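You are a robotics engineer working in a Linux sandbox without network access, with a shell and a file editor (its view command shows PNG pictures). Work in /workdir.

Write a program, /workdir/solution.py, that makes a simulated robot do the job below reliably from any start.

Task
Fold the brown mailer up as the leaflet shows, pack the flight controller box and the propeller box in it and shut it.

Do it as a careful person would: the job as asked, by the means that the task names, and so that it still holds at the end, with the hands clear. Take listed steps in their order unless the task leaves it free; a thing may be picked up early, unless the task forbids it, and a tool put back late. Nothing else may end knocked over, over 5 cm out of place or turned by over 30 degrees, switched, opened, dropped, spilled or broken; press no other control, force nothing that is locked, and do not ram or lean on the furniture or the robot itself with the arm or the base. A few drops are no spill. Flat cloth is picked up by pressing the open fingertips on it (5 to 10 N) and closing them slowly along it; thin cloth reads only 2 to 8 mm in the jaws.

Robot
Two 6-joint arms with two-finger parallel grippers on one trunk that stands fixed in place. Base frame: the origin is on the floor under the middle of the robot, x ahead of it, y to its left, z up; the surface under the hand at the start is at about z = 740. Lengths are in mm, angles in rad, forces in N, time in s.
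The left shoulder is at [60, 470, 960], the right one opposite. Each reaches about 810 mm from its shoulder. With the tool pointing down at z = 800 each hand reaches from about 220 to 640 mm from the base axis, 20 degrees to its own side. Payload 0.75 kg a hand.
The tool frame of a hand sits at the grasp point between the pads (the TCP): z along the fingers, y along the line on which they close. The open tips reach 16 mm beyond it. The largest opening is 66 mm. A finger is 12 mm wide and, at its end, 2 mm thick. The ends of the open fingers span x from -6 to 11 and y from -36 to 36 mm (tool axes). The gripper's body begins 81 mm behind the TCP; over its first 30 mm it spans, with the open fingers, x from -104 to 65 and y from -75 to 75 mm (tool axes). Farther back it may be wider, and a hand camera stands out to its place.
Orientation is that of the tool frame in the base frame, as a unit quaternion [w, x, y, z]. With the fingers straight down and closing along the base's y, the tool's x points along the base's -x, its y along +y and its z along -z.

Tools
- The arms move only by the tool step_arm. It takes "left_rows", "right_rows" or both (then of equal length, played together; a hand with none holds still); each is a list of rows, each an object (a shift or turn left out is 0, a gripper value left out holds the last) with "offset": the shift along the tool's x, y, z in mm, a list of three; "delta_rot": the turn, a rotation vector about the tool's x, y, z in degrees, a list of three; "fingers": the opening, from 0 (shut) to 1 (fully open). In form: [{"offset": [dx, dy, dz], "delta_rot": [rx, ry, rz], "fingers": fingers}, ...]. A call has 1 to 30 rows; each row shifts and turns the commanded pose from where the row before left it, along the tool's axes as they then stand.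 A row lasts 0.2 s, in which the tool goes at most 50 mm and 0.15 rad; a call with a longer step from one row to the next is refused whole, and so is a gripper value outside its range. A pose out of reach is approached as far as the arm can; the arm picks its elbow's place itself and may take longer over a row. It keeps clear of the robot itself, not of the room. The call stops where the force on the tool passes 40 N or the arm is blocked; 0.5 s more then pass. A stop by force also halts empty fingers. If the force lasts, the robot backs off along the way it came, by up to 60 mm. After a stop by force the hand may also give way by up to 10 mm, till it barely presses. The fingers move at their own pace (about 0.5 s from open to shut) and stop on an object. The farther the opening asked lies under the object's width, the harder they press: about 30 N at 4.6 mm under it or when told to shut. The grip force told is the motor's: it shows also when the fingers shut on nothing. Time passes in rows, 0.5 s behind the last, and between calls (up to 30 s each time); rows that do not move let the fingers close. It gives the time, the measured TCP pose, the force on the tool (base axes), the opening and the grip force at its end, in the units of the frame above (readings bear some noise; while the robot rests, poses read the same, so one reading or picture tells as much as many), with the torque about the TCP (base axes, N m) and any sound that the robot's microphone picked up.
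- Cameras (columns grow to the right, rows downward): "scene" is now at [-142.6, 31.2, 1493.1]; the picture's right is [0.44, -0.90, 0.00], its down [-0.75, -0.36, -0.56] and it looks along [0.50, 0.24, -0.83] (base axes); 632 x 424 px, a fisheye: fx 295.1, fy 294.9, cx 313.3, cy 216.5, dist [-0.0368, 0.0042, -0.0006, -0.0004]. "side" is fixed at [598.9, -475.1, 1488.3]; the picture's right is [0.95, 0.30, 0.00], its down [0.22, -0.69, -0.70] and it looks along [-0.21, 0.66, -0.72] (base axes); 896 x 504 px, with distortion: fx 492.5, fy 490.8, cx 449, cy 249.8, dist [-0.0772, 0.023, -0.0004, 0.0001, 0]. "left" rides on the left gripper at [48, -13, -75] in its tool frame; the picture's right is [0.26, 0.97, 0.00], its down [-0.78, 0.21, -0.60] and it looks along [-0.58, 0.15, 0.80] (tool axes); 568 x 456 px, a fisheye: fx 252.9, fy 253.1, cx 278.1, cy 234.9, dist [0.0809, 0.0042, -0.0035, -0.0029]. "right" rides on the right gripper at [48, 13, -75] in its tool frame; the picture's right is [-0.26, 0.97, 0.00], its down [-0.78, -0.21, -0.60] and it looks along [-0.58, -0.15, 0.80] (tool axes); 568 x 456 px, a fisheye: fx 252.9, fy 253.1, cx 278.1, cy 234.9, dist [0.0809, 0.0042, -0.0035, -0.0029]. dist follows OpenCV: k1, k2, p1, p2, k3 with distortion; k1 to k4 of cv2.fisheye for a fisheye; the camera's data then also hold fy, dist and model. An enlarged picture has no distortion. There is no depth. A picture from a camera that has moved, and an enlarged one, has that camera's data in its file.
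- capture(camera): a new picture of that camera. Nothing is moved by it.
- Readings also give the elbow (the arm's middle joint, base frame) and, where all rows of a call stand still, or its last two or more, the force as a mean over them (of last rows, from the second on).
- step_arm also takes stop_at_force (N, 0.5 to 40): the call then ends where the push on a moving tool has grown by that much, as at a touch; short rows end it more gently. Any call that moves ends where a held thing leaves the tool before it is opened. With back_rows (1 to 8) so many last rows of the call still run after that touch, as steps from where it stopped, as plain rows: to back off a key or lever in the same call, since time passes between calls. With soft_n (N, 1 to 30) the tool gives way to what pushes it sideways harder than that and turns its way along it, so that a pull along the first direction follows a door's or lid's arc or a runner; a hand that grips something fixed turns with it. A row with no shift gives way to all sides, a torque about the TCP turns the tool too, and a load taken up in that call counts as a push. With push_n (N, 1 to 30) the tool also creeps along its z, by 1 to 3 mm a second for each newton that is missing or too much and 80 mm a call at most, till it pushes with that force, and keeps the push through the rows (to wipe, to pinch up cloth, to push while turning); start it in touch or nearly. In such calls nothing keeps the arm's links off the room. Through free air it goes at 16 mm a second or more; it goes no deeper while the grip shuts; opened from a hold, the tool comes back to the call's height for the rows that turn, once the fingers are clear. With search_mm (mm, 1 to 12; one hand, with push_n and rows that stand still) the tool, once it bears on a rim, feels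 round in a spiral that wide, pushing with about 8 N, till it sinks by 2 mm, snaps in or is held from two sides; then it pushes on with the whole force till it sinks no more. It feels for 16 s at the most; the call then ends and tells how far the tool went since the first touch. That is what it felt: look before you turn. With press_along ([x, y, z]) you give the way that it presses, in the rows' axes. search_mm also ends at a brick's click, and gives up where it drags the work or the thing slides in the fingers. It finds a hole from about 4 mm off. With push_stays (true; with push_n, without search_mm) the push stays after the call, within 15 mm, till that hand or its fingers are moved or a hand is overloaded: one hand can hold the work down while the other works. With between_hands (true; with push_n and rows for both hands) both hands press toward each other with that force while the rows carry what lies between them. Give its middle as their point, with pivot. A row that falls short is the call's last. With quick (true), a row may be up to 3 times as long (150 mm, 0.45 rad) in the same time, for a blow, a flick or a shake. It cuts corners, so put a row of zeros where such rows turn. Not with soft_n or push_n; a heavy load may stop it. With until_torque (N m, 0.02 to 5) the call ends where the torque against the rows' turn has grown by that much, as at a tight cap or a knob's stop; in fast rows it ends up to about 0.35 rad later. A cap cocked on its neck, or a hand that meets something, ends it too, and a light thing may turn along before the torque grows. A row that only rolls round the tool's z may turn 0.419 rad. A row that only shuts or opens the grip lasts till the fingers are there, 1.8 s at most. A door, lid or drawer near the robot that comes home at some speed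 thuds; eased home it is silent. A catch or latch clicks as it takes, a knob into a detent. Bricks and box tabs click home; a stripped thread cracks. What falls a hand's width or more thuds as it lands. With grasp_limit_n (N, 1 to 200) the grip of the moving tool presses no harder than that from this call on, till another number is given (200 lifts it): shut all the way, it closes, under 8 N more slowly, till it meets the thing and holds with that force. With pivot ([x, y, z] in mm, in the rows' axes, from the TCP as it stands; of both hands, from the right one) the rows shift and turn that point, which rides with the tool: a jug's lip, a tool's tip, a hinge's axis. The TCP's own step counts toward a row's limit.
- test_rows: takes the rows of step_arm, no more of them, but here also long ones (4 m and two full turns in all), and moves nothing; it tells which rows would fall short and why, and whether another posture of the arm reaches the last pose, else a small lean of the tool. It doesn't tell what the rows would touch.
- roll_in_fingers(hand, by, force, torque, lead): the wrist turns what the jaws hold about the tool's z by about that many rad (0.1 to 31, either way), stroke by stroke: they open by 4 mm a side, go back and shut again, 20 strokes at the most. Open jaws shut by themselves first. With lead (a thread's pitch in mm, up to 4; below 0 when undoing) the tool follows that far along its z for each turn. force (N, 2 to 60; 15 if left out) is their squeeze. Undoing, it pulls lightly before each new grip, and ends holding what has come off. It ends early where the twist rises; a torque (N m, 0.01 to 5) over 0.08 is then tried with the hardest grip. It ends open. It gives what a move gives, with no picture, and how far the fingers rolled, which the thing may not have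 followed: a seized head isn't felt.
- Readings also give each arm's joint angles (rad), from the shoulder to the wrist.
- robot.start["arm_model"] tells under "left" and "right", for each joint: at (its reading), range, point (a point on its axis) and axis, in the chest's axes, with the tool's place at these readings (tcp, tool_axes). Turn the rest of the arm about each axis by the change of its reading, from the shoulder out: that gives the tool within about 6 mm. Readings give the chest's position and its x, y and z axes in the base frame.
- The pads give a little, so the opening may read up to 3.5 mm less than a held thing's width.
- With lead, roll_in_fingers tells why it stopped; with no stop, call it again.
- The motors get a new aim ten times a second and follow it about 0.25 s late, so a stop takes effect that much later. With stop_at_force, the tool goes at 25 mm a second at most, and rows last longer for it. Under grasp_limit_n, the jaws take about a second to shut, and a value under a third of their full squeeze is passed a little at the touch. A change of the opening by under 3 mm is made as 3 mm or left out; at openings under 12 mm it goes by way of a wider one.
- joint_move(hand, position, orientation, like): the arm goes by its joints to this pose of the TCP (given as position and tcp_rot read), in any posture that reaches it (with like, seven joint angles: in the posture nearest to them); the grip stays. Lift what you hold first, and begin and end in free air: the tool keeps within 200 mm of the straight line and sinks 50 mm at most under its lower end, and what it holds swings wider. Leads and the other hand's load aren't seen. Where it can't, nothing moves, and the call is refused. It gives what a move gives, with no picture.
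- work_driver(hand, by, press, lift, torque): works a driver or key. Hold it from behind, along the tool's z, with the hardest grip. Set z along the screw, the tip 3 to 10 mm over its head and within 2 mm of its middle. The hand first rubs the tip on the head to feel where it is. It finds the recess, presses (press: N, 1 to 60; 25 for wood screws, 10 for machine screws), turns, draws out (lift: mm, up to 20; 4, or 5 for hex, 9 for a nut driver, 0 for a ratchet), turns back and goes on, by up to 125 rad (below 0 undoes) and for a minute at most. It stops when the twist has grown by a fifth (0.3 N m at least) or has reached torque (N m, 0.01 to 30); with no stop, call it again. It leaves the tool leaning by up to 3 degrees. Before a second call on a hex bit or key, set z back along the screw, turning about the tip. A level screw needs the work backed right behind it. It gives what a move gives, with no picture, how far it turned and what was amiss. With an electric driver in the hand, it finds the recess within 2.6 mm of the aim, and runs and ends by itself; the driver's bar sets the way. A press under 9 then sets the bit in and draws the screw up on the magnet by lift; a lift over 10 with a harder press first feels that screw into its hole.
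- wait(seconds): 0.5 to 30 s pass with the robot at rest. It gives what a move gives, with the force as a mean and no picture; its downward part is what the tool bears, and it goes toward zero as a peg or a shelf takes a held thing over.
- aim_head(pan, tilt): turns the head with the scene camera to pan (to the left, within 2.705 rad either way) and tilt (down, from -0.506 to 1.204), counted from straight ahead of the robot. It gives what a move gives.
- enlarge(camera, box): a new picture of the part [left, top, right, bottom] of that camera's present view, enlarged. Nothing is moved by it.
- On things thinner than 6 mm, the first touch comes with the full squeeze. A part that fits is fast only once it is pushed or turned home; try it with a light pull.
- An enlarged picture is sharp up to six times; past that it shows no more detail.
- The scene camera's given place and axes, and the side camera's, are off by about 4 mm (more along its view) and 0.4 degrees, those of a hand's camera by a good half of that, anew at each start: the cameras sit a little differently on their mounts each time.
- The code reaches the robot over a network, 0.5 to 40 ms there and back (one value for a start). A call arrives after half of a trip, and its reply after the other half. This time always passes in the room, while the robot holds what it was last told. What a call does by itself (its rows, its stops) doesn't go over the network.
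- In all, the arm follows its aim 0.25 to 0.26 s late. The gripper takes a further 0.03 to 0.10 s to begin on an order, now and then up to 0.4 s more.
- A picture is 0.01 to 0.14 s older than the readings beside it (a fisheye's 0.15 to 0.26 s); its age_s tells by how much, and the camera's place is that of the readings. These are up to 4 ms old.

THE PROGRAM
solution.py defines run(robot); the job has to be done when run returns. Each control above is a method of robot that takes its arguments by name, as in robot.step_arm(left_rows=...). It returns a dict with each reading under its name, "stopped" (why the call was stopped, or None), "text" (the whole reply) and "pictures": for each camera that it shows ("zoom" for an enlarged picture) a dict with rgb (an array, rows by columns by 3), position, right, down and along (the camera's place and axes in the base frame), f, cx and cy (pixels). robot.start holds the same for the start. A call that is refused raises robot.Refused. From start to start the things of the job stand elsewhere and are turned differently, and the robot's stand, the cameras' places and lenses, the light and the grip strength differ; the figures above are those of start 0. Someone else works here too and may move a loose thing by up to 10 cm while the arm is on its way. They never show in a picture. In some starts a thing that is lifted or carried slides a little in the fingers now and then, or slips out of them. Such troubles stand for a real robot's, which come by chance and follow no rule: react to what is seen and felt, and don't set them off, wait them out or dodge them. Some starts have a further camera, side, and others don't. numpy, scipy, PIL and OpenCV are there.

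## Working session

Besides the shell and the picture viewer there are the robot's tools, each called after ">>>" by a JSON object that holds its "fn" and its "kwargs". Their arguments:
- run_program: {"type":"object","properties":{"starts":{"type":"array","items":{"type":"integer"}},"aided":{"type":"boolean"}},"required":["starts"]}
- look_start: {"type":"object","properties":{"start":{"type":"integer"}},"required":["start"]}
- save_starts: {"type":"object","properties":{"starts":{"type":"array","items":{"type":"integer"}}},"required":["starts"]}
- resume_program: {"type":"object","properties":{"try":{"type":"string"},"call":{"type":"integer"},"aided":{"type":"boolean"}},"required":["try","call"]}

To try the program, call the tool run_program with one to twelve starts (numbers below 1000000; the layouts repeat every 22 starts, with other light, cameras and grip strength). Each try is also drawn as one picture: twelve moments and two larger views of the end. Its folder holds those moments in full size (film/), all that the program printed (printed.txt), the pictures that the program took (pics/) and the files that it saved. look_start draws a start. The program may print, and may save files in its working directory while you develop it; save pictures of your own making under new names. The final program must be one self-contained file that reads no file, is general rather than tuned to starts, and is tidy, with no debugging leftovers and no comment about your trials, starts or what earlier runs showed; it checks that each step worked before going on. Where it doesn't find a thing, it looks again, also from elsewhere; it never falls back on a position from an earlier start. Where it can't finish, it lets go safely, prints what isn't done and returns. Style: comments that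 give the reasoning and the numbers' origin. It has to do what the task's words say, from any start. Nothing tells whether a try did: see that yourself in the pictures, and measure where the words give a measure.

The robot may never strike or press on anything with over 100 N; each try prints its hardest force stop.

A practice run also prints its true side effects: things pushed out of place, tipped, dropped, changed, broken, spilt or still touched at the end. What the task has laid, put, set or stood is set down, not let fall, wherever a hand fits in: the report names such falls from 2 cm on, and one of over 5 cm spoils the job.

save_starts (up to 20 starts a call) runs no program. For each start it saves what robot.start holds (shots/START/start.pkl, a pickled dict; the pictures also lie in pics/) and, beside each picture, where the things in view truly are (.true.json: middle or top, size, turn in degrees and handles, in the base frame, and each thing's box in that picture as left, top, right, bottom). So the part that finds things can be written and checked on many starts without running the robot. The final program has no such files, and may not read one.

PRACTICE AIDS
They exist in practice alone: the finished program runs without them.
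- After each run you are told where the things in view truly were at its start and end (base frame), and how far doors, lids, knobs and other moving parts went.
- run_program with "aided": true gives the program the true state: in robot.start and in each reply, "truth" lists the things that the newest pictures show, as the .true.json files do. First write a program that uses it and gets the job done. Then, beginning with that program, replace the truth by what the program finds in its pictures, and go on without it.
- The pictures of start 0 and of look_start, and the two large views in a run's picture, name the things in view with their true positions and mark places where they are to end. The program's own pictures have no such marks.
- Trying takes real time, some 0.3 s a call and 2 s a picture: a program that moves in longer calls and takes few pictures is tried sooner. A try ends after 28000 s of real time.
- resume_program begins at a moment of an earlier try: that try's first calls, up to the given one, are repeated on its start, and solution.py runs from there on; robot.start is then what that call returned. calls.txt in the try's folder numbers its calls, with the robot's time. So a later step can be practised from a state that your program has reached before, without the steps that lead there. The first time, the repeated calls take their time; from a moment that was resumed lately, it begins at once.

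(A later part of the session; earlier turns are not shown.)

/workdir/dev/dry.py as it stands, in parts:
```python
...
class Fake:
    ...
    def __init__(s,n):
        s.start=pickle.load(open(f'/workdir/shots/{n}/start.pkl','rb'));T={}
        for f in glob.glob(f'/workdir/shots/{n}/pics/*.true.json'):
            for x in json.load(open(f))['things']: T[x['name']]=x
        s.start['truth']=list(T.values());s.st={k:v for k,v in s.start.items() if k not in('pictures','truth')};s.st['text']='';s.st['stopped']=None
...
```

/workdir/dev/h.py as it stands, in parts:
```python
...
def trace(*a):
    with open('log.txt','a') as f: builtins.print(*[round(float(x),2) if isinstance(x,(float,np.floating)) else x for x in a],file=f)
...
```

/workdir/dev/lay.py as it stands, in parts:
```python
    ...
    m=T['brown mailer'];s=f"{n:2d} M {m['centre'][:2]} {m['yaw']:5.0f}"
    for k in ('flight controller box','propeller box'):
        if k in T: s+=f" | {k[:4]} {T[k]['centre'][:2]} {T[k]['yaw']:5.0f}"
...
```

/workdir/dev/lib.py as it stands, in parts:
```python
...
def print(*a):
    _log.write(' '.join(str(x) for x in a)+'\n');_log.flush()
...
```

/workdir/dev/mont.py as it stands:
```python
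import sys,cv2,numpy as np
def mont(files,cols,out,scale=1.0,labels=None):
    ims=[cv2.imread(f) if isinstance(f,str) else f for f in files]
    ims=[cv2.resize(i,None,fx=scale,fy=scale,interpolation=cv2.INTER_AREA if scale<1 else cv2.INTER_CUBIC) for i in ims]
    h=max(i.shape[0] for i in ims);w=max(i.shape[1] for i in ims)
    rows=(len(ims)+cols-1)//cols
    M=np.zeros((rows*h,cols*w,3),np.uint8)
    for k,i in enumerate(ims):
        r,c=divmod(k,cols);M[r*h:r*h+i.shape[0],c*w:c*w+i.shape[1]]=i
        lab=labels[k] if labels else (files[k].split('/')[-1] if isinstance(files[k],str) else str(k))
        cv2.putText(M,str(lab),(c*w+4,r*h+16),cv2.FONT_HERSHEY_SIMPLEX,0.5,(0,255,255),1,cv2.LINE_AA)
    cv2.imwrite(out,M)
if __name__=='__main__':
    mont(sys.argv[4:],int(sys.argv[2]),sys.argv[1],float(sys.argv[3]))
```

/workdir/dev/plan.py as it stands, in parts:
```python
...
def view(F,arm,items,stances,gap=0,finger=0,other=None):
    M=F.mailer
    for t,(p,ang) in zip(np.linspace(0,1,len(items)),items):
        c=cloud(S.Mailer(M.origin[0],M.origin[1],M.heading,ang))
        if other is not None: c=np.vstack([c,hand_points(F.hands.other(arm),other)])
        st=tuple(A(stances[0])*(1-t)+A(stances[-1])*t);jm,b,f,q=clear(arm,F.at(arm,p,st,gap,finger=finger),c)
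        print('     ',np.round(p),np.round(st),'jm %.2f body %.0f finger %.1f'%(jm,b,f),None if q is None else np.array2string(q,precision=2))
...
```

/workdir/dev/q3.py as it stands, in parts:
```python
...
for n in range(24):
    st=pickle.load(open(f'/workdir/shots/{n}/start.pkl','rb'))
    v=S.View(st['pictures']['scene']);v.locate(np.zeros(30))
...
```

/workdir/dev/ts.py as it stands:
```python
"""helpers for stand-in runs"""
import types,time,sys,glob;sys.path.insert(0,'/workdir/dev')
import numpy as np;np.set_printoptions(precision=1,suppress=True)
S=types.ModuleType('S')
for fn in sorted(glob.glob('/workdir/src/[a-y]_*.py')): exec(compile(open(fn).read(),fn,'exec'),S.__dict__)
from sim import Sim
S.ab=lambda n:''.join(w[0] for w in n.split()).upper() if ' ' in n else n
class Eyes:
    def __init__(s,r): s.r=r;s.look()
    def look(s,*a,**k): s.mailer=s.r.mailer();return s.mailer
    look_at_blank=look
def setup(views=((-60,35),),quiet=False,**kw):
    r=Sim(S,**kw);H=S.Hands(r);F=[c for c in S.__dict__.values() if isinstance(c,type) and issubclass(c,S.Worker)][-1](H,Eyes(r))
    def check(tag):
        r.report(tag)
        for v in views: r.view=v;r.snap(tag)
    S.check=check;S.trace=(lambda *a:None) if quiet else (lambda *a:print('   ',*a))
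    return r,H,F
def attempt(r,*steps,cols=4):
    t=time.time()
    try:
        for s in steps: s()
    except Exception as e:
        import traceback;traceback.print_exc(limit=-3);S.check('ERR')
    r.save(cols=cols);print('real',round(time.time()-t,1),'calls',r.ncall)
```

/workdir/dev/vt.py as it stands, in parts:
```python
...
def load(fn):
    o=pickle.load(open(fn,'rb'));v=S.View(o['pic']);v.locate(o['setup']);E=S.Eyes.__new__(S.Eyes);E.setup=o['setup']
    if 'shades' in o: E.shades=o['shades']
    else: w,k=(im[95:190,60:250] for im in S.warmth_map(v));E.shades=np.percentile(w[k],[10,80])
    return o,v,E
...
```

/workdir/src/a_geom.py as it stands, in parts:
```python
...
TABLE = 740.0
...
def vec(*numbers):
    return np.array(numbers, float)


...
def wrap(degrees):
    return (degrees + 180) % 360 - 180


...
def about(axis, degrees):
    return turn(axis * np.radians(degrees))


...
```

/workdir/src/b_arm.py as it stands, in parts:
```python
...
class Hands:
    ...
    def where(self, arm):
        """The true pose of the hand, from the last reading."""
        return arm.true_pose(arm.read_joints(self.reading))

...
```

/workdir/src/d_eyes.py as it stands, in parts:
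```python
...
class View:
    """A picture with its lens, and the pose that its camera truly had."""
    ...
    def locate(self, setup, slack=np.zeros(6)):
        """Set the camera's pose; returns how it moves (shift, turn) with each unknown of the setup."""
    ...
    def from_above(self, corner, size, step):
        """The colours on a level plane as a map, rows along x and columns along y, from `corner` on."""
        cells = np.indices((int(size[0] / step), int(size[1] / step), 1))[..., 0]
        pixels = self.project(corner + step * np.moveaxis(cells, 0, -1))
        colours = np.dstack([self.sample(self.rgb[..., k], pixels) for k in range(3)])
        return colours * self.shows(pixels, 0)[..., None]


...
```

View /workdir/view/a.png

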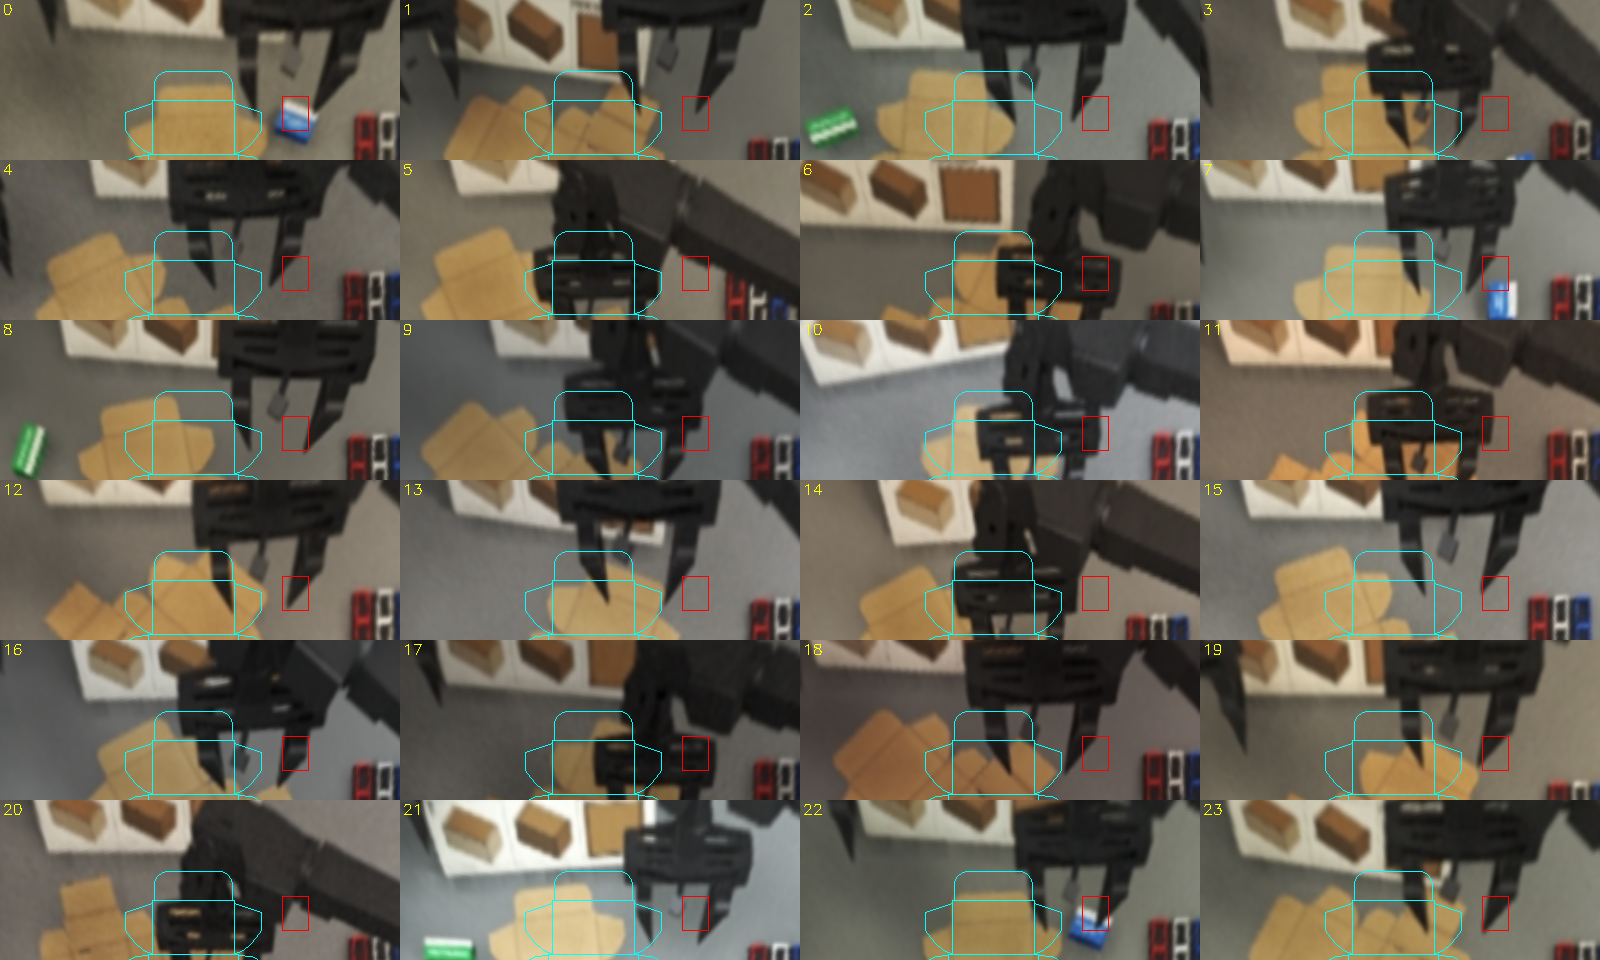

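View /workdir/runs/046_start7/film.png

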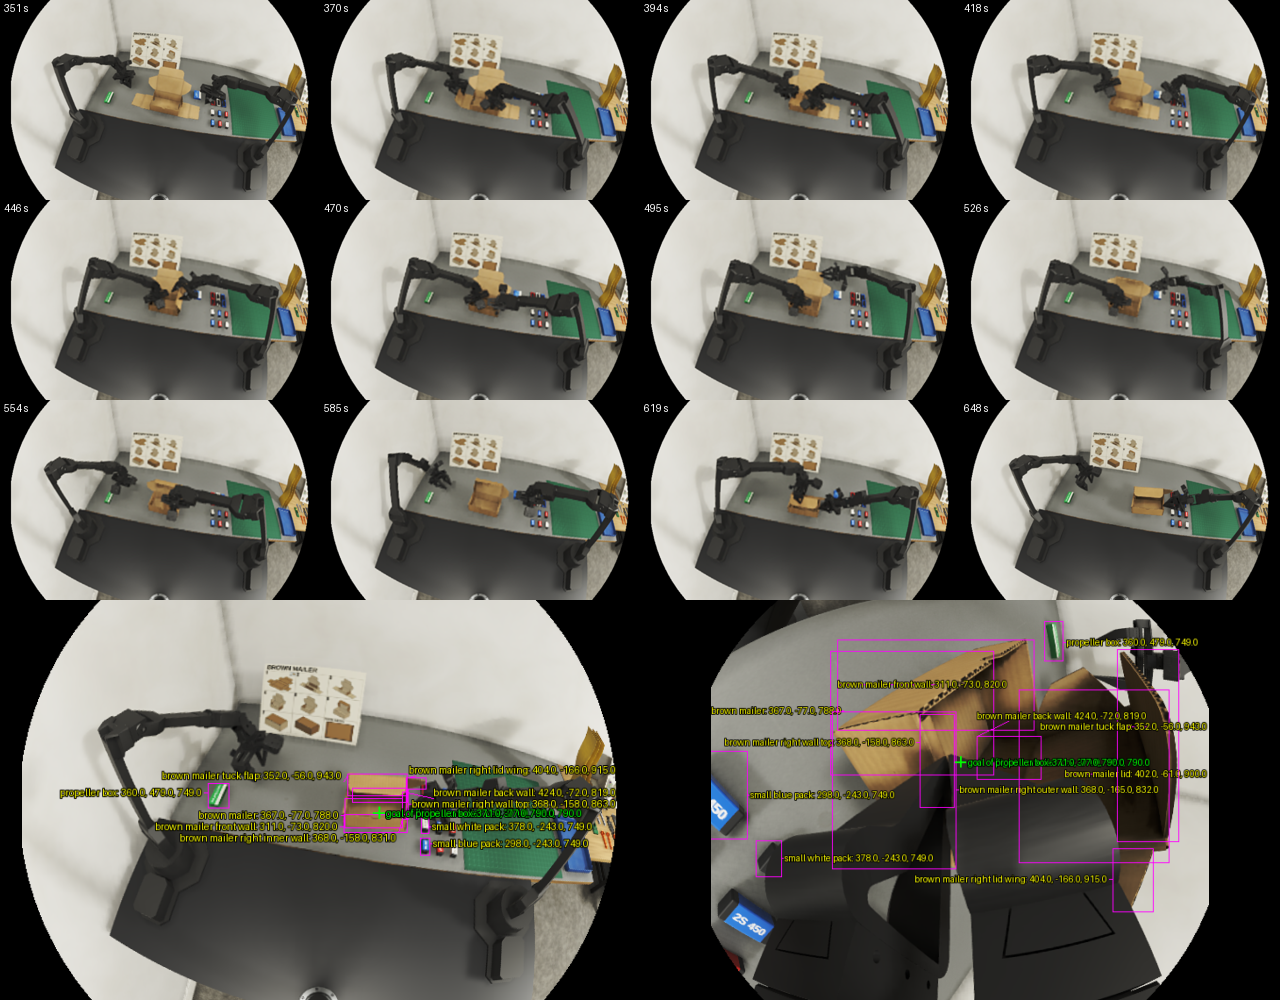

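```bash
cd /workdir/runs/046_start7; ls film pics | tail -40; tail -22 calls.txt | cut -c1-260
```

```text
278_zoom.json
278_zoom.png
282_zoom.json
282_zoom.png
284_zoom.json
284_zoom.png
286_zoom.json
286_zoom.png
289_zoom.json
289_zoom.png
292_zoom.json
292_zoom.png
301_zoom.json
301_zoom.png
303_zoom.json
303_zoom.png
305_zoom.json
305_zoom.png
308_zoom.json
308_zoom.png
312_zoom.json
312_zoom.png
319_zoom.json
319_zoom.png
323_zoom.json
323_zoom.png
326_zoom.json
326_zoom.png
328_zoom.json
328_zoom.png
332_zoom.json
332_zoom.png
334_zoom.json
334_zoom.png
336_zoom.json
336_zoom.png
339_zoom.json
339_zoom.png
342_zoom.json
342_zoom.png
273 609.9 s wait
274 613.1 s step_arm
275 615.6 s step_arm
276 615.6 s enlarge
277 618.6 s step_arm
278 618.6 s enlarge
279 620.5 s step_arm
280 620.5 s enlarge
281 622.0 s step_arm
282 623.3 s step_arm
283 625.5 s step_arm
284 625.5 s enlarge
285 627.5 s step_arm
286 627.5 s enlarge
287 629.4 s step_arm
288 629.4 s enlarge
289 640.0 s wait
290 642.9 s step_arm
291 642.9 s enlarge
292 645.5 s step_arm
293 648.3 s step_arm
294 648.3 s enlarge
```

```bash
cd /workdir; python3 - <<'P'
import sys;sys.path.insert(0,'dev')
from mont import mont
mont([f'runs/046_start7/pics/{k}_zoom.png' for k in (326,328,332,334,336,339)],3,'view/a.png',0.9,labels=['48','bent','72','opened','shut','off'])
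P
```

```text
(no output)
```

View /workdir/view/a.png

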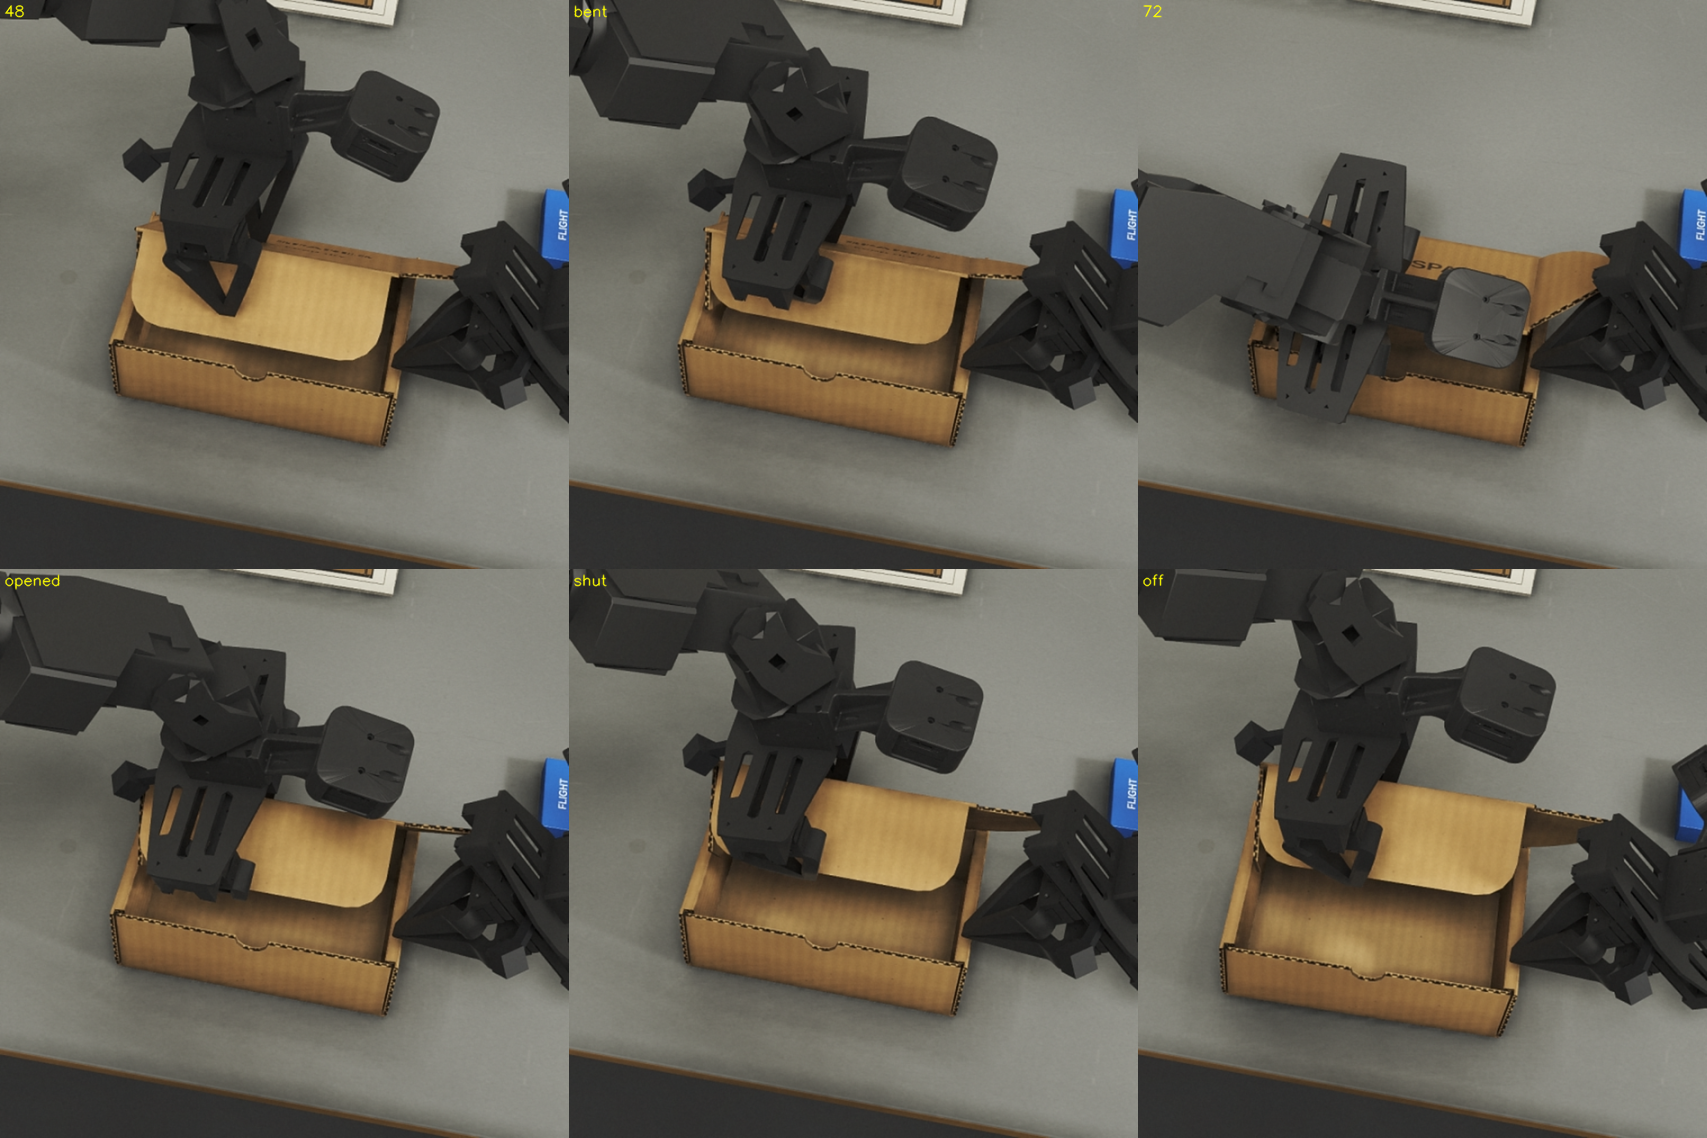

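```bash
cd /workdir; python3 - <<'P'
import cv2,numpy as np,json,glob
ims=[]
for r,(bx,by),(gx,gy) in (('041_start7',(543,289),(80,302)),('041_start0',(533,265),(115,301)),('041_start29',(543,289),(80,302))):
    im=cv2.imread(f'runs/{r}/pics/005_zoom.png')
    for x,y in((bx,by),(gx,gy)): ims.append(cv2.resize(im[y-45:y+45,x-45:x+45],(270,270),interpolation=cv2.INTER_CUBIC))
row2=[]
for n in range(24):
  for cam in('left','right'):
    for x in json.load(open(f'shots/{n}/pics/000_{cam}.true.json'))['things']:
        if x['name'].endswith(' box') and len(row2)<18:
            b=[v for k,v in x.items() if 'box' in k or 'px' in k][0];im=cv2.imread(f'shots/{n}/pics/000_{cam}.png');cx,cy=int((b[0]+b[2])/2),int((b[1]+b[3])/2)
            if 45<cx<523 and 45<cy<411: row2.append(cv2.resize(im[cy-45:cy+45,cx-45:cx+45],(270,270),interpolation=cv2.INTER_CUBIC))
ims+=row2[:len(row2)//6*6]
cv2.imwrite('view/a.png',np.vstack([np.hstack(ims[i:i+6]) for i in range(0,len(ims),6)]))
P
```

```text
Traceback (most recent call last):
  File "<stdin>", line 11, in <module>
IndexError: list index out of range
```

View /workdir/view/a.png

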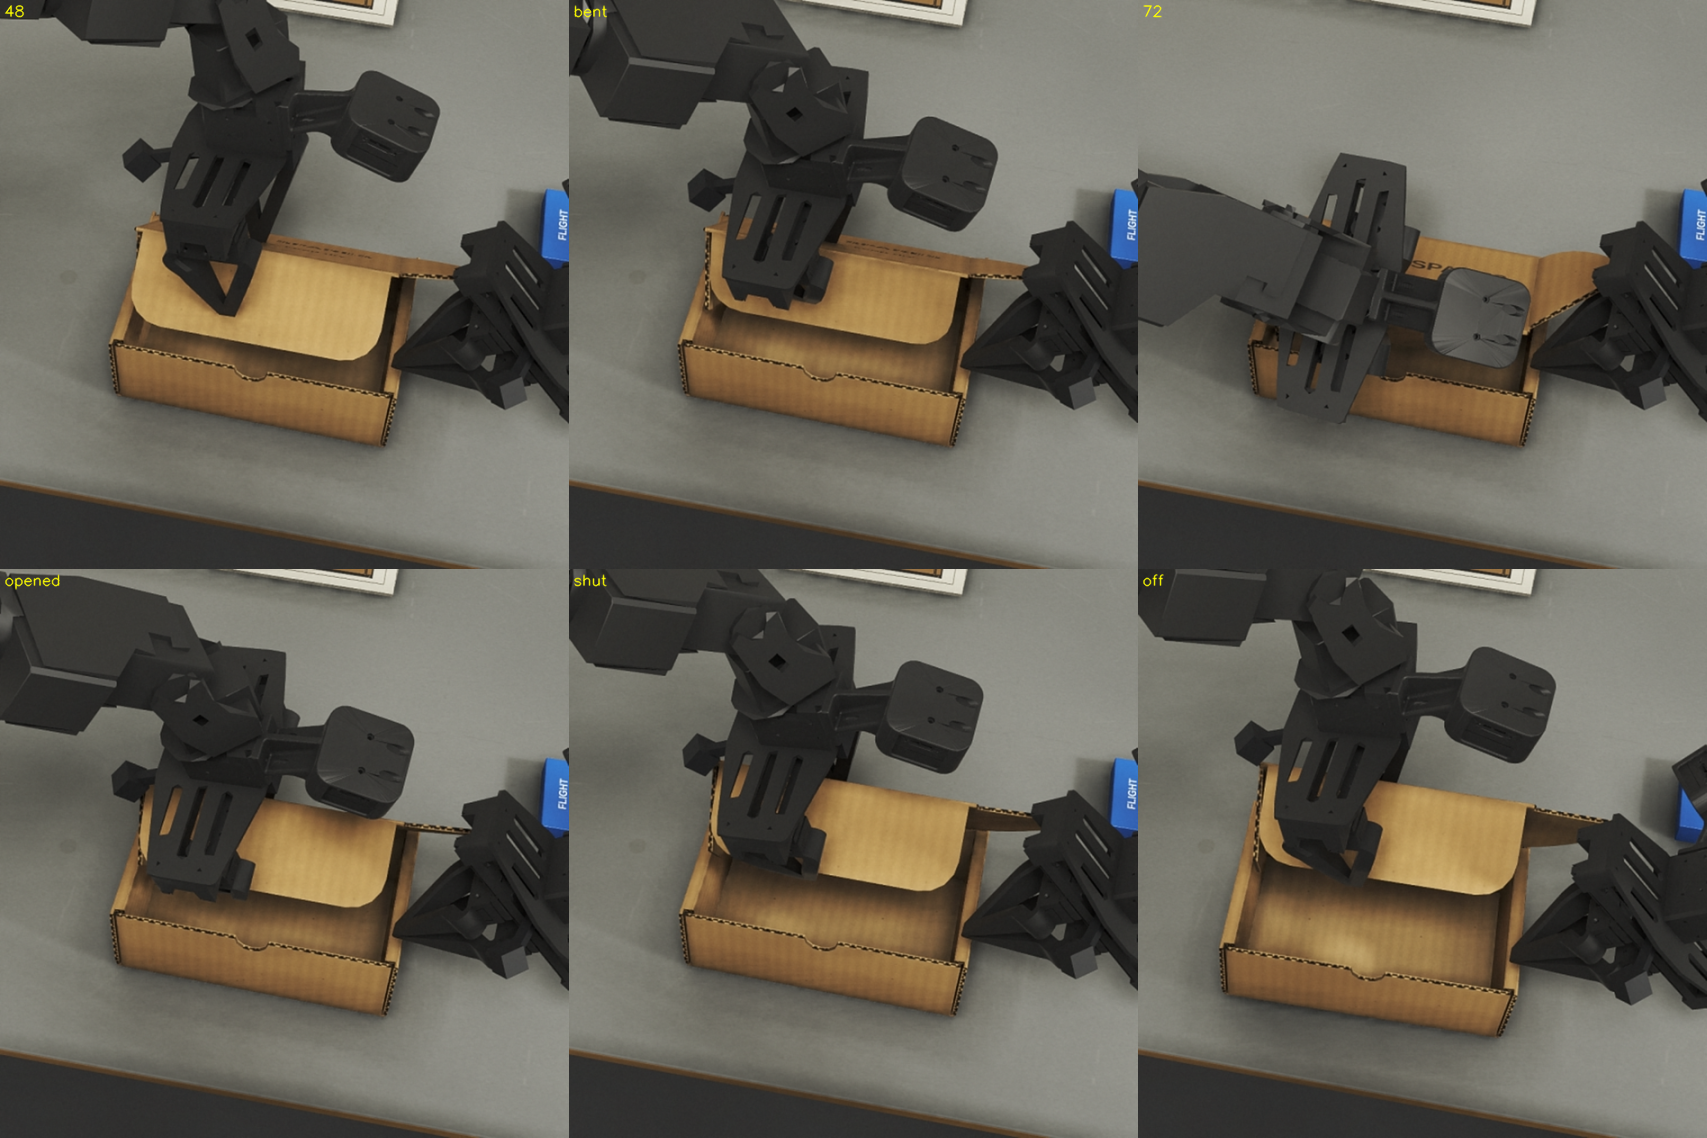

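```bash
cd /workdir; python3 - <<'P'
import cv2,numpy as np,json,glob
J=json.load(open('shots/0/pics/000_scene.true.json'));print([x for x in J['things'] if x['name'].endswith('box')][0],[k for k in J if k!='things'])
ims=[]
for r,(bx,by),(gx,gy) in (('041_start7',(543,289),(80,302)),('041_start0',(533,265),(115,301)),('041_start29',(543,289),(80,302))):
    im=cv2.imread(f'runs/{r}/pics/005_zoom.png')
    for x,y in((bx,by),(gx,gy)): ims.append(cv2.resize(im[y-45:y+45,x-45:x+45],(270,270),interpolation=cv2.INTER_CUBIC))
row2=[]
for n in range(24):
  for cam in('left','right'):
    for x in json.load(open(f'shots/{n}/pics/000_{cam}.true.json'))['things']:
        if x['name'].endswith(' box') and len(row2)<18:
            b=[v for k,v in x.items() if isinstance(v,list) and len(v)==4]
            if not b: continue
            b=b[0];im=cv2.imread(f'shots/{n}/pics/000_{cam}.png');cx,cy=int((b[0]+b[2])/2),int((b[1]+b[3])/2)
            if 45<cx<523 and 45<cy<411: row2.append(cv2.resize(im[cy-45:cy+45,cx-45:cx+45],(270,270),interpolation=cv2.INTER_CUBIC))
ims+=row2[:len(row2)//6*6]
cv2.imwrite('view/a.png',np.vstack([np.hstack(ims[i:i+6]) for i in range(0,len(ims),6)]))
P
```

```text
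{'name': 'flight controller box', 'centre': [538.0, -115.0, 749.0], 'size': [68.0, 52.0, 18.0], 'yaw': 69.0, 'tilt': 0, 'foot_top_z': [740.0, 758.0], 'box': [431, 192, 455, 215]} ['time_s']
```

View /workdir/view/a.png

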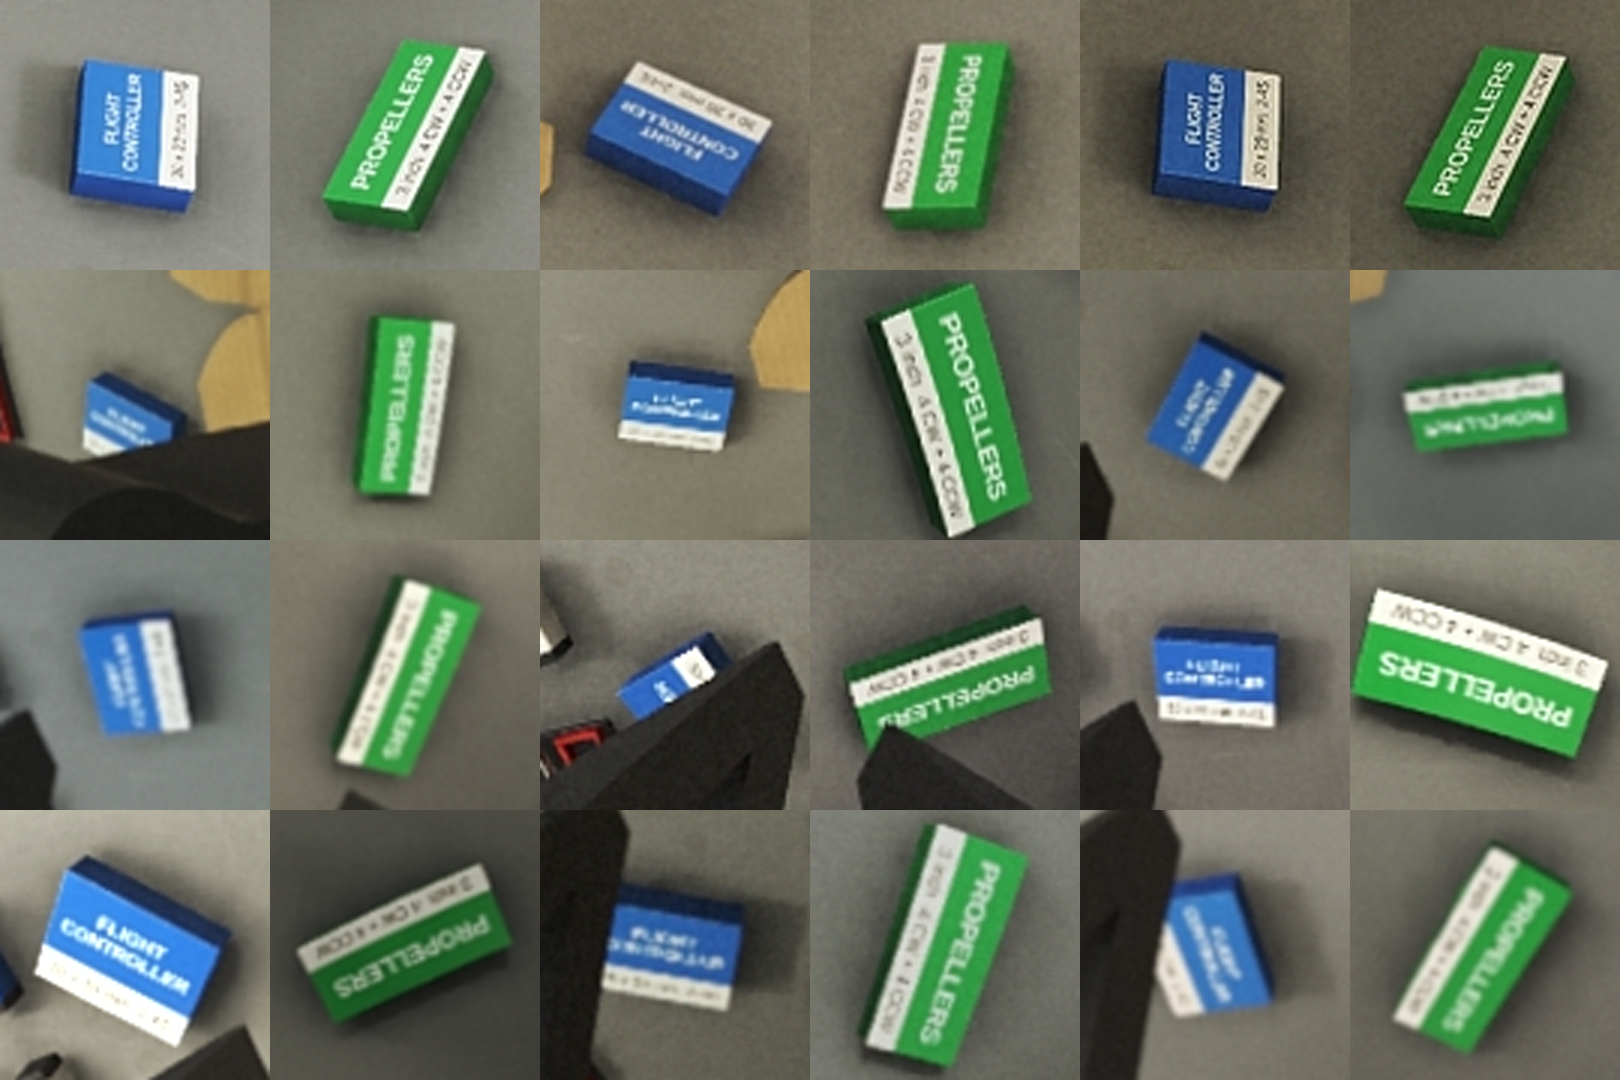

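```bash
cd /workdir; cat > src/d_find.py <<'P'


class Box:
    """One of the things to pack. It is all of one colour, but for a white strip along its top."""

    def __init__(self, name, length, width, channel, parking, berth):
        self.name, self.size, self.channel = name, vec(length, width, 18), channel
        self.parking, self.berth = vec(*parking, TABLE), berth
        self.place, self.heading = None, 0.0    # the middle of its underside, and where its length points

    def faces(self, place, heading, eye, strip):
        """The coloured faces that are seen from the eye, as corners in the base frame."""
        ring = np.array([(-1, -1, 0), (1, -1, 0), (1, 1, 0), (-1, 1, 0)]) / 2
        faces = [np.maximum(ring, (-1, strip - 0.5, 0)) + Z]
        faces += [np.array([a, b, b + Z, a + Z]) for a, b in zip(ring, np.roll(ring, -1, axis=0))]
        faces = [place + face * self.size @ about(Z, heading).T for face in faces]
        return [f for f in faces if np.cross(f[1] - f[0], f[2] - f[1]) @ (eye - f[0]) > 0]

    def match(self, view, middle, reach, step, headings):
        """The pose within `reach` of `middle` that best covers what has the box's colour, with the share
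        of the box that is seen there. Colour in a band around it counts against it; the robot is left out."""
        half = int(75 / step)
        corner = middle + vec(*(-reach - half * step), self.size[2])
        colours = view.from_above(corner, 2 * (reach + half * step) + step, step)
        own, others = colours[..., self.channel], np.delete(colours, self.channel, axis=2).mean(axis=2)
        tinted = ((own - others) / (own + others + 20) > 0.17).astype(np.uint8)
        tinted = cv2.morphologyEx(tinted, cv2.MORPH_CLOSE, np.ones((int(7 / step) | 1,) * 2))     # the lettering
        image = np.where(tinted, 1, -1 * (colours.mean(axis=2) > 45)).astype(np.float32)
        best = (-np.inf, None, None)
        for strip in (0.31, 0):             # it may have landed on its face
            for heading in headings:
                shape = np.zeros((2 * half + 1,) * 2, np.uint8)
                for face in self.faces(middle, heading, view.place, strip):
                    rays = face - view.place
                    cells = (view.place + rays * (corner[2] - view.place[2]) / rays[:, 2:] - middle) / step + half
                    cv2.fillConvexPoly(shape, np.round(16 * cells[:, 1::-1]).astype(np.int32), 1, shift=4)
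                band = cv2.dilate(shape, np.ones((int(24 / step) | 1,) * 2)) - shape
                score = (cv2.matchTemplate(image, shape.astype(np.float32), cv2.TM_CCORR)
                         - cv2.matchTemplate(tinted.astype(np.float32), band.astype(np.float32), cv2.TM_CCORR))
                if score.max() / shape.sum() > best[0]:
                    cell = np.array(np.unravel_index(score.argmax(), score.shape))
                    best = score.max() / shape.sum(), middle + vec(*(step * cell - reach), 0), heading
        return best

    def find(self, view, middle, reach):
        """Look for the box in a view, first roughly and then finely. Returns whether it was seen."""
        _, place, _ = self.match(view, middle, vec(*reach), 4, range(0, 360, 15))
        _, place, heading = self.match(view, place, vec(24, 24), 2, range(0, 360, 6))
        share, place, heading = self.match(view, place, vec(5, 5), 1, heading + np.arange(-6, 7))
        trace("box", self.name[:4], share, place, heading)
        if share > 0.6:
            self.place, self.heading = place, heading
        return share > 0.6
P
cat > dev/q4.py <<'P'
from ts import *
import pickle,cv2,json,time
out=[]
S.trace=lambda *a:out.append(a)
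B=[S.Box('flight controller box',68,52,2,(0,0),0),S.Box('propeller box',92,40,1,(0,0),0)]
t=time.time()
for n in range(24):
    st=pickle.load(open(f'/workdir/shots/{n}/start.pkl','rb'));T={}
    for f in glob.glob(f'/workdir/shots/{n}/pics/*.true.json'):
        for x in json.load(open(f))['things']: T[x['name']]=x
    line=f'{n}'
    for b,h in zip(B,('right','left')):
        c=np.array(T[b.name]['centre'])
        for cam in('scene',h):
            v=S.View(st['pictures'][cam]);v.locate(np.zeros(30))
            b.find(v,S.vec(450,150,740),(250,450)) if cam=='scene' else b.find(v,S.vec(c[0]+30,c[1]-20,740),(120,120))
            _,_,s,p,hd=out[-1];line+=f' | {s:.2f} {(p-c)[:2].round(0)} {S.wrap(hd-T[b.name]["yaw"]):.0f}'
    print(line)
print(time.time()-t)
P
cd dev; python3 q4.py
```

```text
0 | 0.49 [ 5. -5.] 6 | 0.81 [  7. -25.] -3 | 0.86 [11.  0.] 0 | 0.88 [-14.  -5.] 4
1 | 0.73 [5. 5.] 0 | 0.82 [ 5. -4.] 0 | 0.86 [4. 8.] -1 | 0.77 [ 2. 14.] -4
2 | 0.50 [-6.  4.] -4 | 0.64 [-12. -11.] 175 | 0.56 [-7.  5.] 1 | 0.69 [ 8. -1.] 2
3 | 0.47 [ -6. -19.] 171 | 0.00 [141. -93.] -62 | 0.34 [-7. 17.] -174 | 0.59 [-13.   1.] 0
4 | 0.77 [ 6. 13.] 2 | 0.81 [-13.   4.] -1 | 0.30 [ 3. 16.] 0 | 0.68 [ 2. 10.] -4
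5 | 0.66 [7. 0.] -1 | 0.81 [-4. -2.] -3 | 0.48 [ 9. 10.] 0 | 0.94 [12.  7.] 179
6 | 0.63 [1. 3.] 8 | 0.84 [30. -2.] 2 | 0.28 [4. 4.] -3 | 0.94 [ 4. -5.] -176
7 | 0.71 [-1.  1.] -1 | 0.74 [ 12. -34.] -7 | 0.37 [ 0. 14.] -173 | 0.71 [-2. -3.] 2
8 | 0.77 [1. 7.] -3 | 0.81 [-4. -5.] 0 | 0.58 [-1.  6.] 0 | 0.70 [-17.   7.] -177
9 | 0.57 [-1.  2.] 0 | 0.73 [13.  1.] 0 | 0.63 [-10.  16.] -177 | 0.76 [-22.  -2.] -180
10 | 0.77 [ 3. -2.] -2 | 0.03 [  9. -20.] 17 | 0.29 [ 3. -3.] 0 | 0.73 [7. 7.] -178
11 | 0.53 [6. 4.] 2 | 0.44 [19.  7.] 2 | 0.78 [ 7. 10.] -3 | 0.90 [10.  2.] -1
12 | 0.62 [20. 16.] -180 | 0.78 [-8.  6.] -4 | 0.83 [12.  6.] 0 | 0.91 [-6. 24.] 0
13 | 0.85 [-7.  1.] 0 | 0.81 [11. -7.] 3 | 0.74 [-4. -3.] 1 | 0.96 [-12. -22.] 0
14 | 0.48 [9. 1.] -3 | 0.90 [-3.  3.] -1 | 0.50 [11.  3.] 0 | 0.76 [ 2. 16.] -180
15 | 0.65 [14.  9.] -176 | 0.88 [-19.  -7.] -3 | 0.36 [ 2. -1.] 0 | 0.91 [14. 26.] 174
16 | 0.61 [-11.  -2.] -2 | 0.70 [ 4. 12.] -180 | 0.55 [-9. 11.] -177 | 0.75 [-11. -13.] 3
17 | 0.81 [-8. -6.] 2 | 0.60 [31. -5.] 3 | 0.33 [-6. -7.] -2 | 0.40 [-4.  8.] -1
18 | 0.54 [ 8. 15.] 1 | 0.74 [13.  2.] -1 | 0.62 [19. 12.] 178 | 0.88 [-6.  4.] -1
19 | 0.53 [ 8. 24.] -178 | 0.75 [-24. -25.] 0 | 0.31 [11. 31.] -172 | 0.65 [ 7. 33.] -177
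20 | 0.49 [ 22. -11.] -177 | 0.19 [12. -9.] 1 | 0.62 [21. -8.] 178 | 0.85 [15. -6.] 178
21 | 0.49 [-4.  5.] 1 | 0.73 [  7. -19.] -1 | 0.67 [-3.  2.] -2 | 0.90 [16. 17.] -4
22 | 0.72 [-4.  6.] 4 | 0.85 [  5. -18.] -1 | 0.84 [-5.  9.] 0 | 0.84 [-14.  -5.] 4
23 | 0.70 [-2. -7.] 0 | 0.81 [ 5. -4.] -1 | 0.87 [4. 0.] 0 | 0.83 [-13.  14.] 175
42.12643051147461
```

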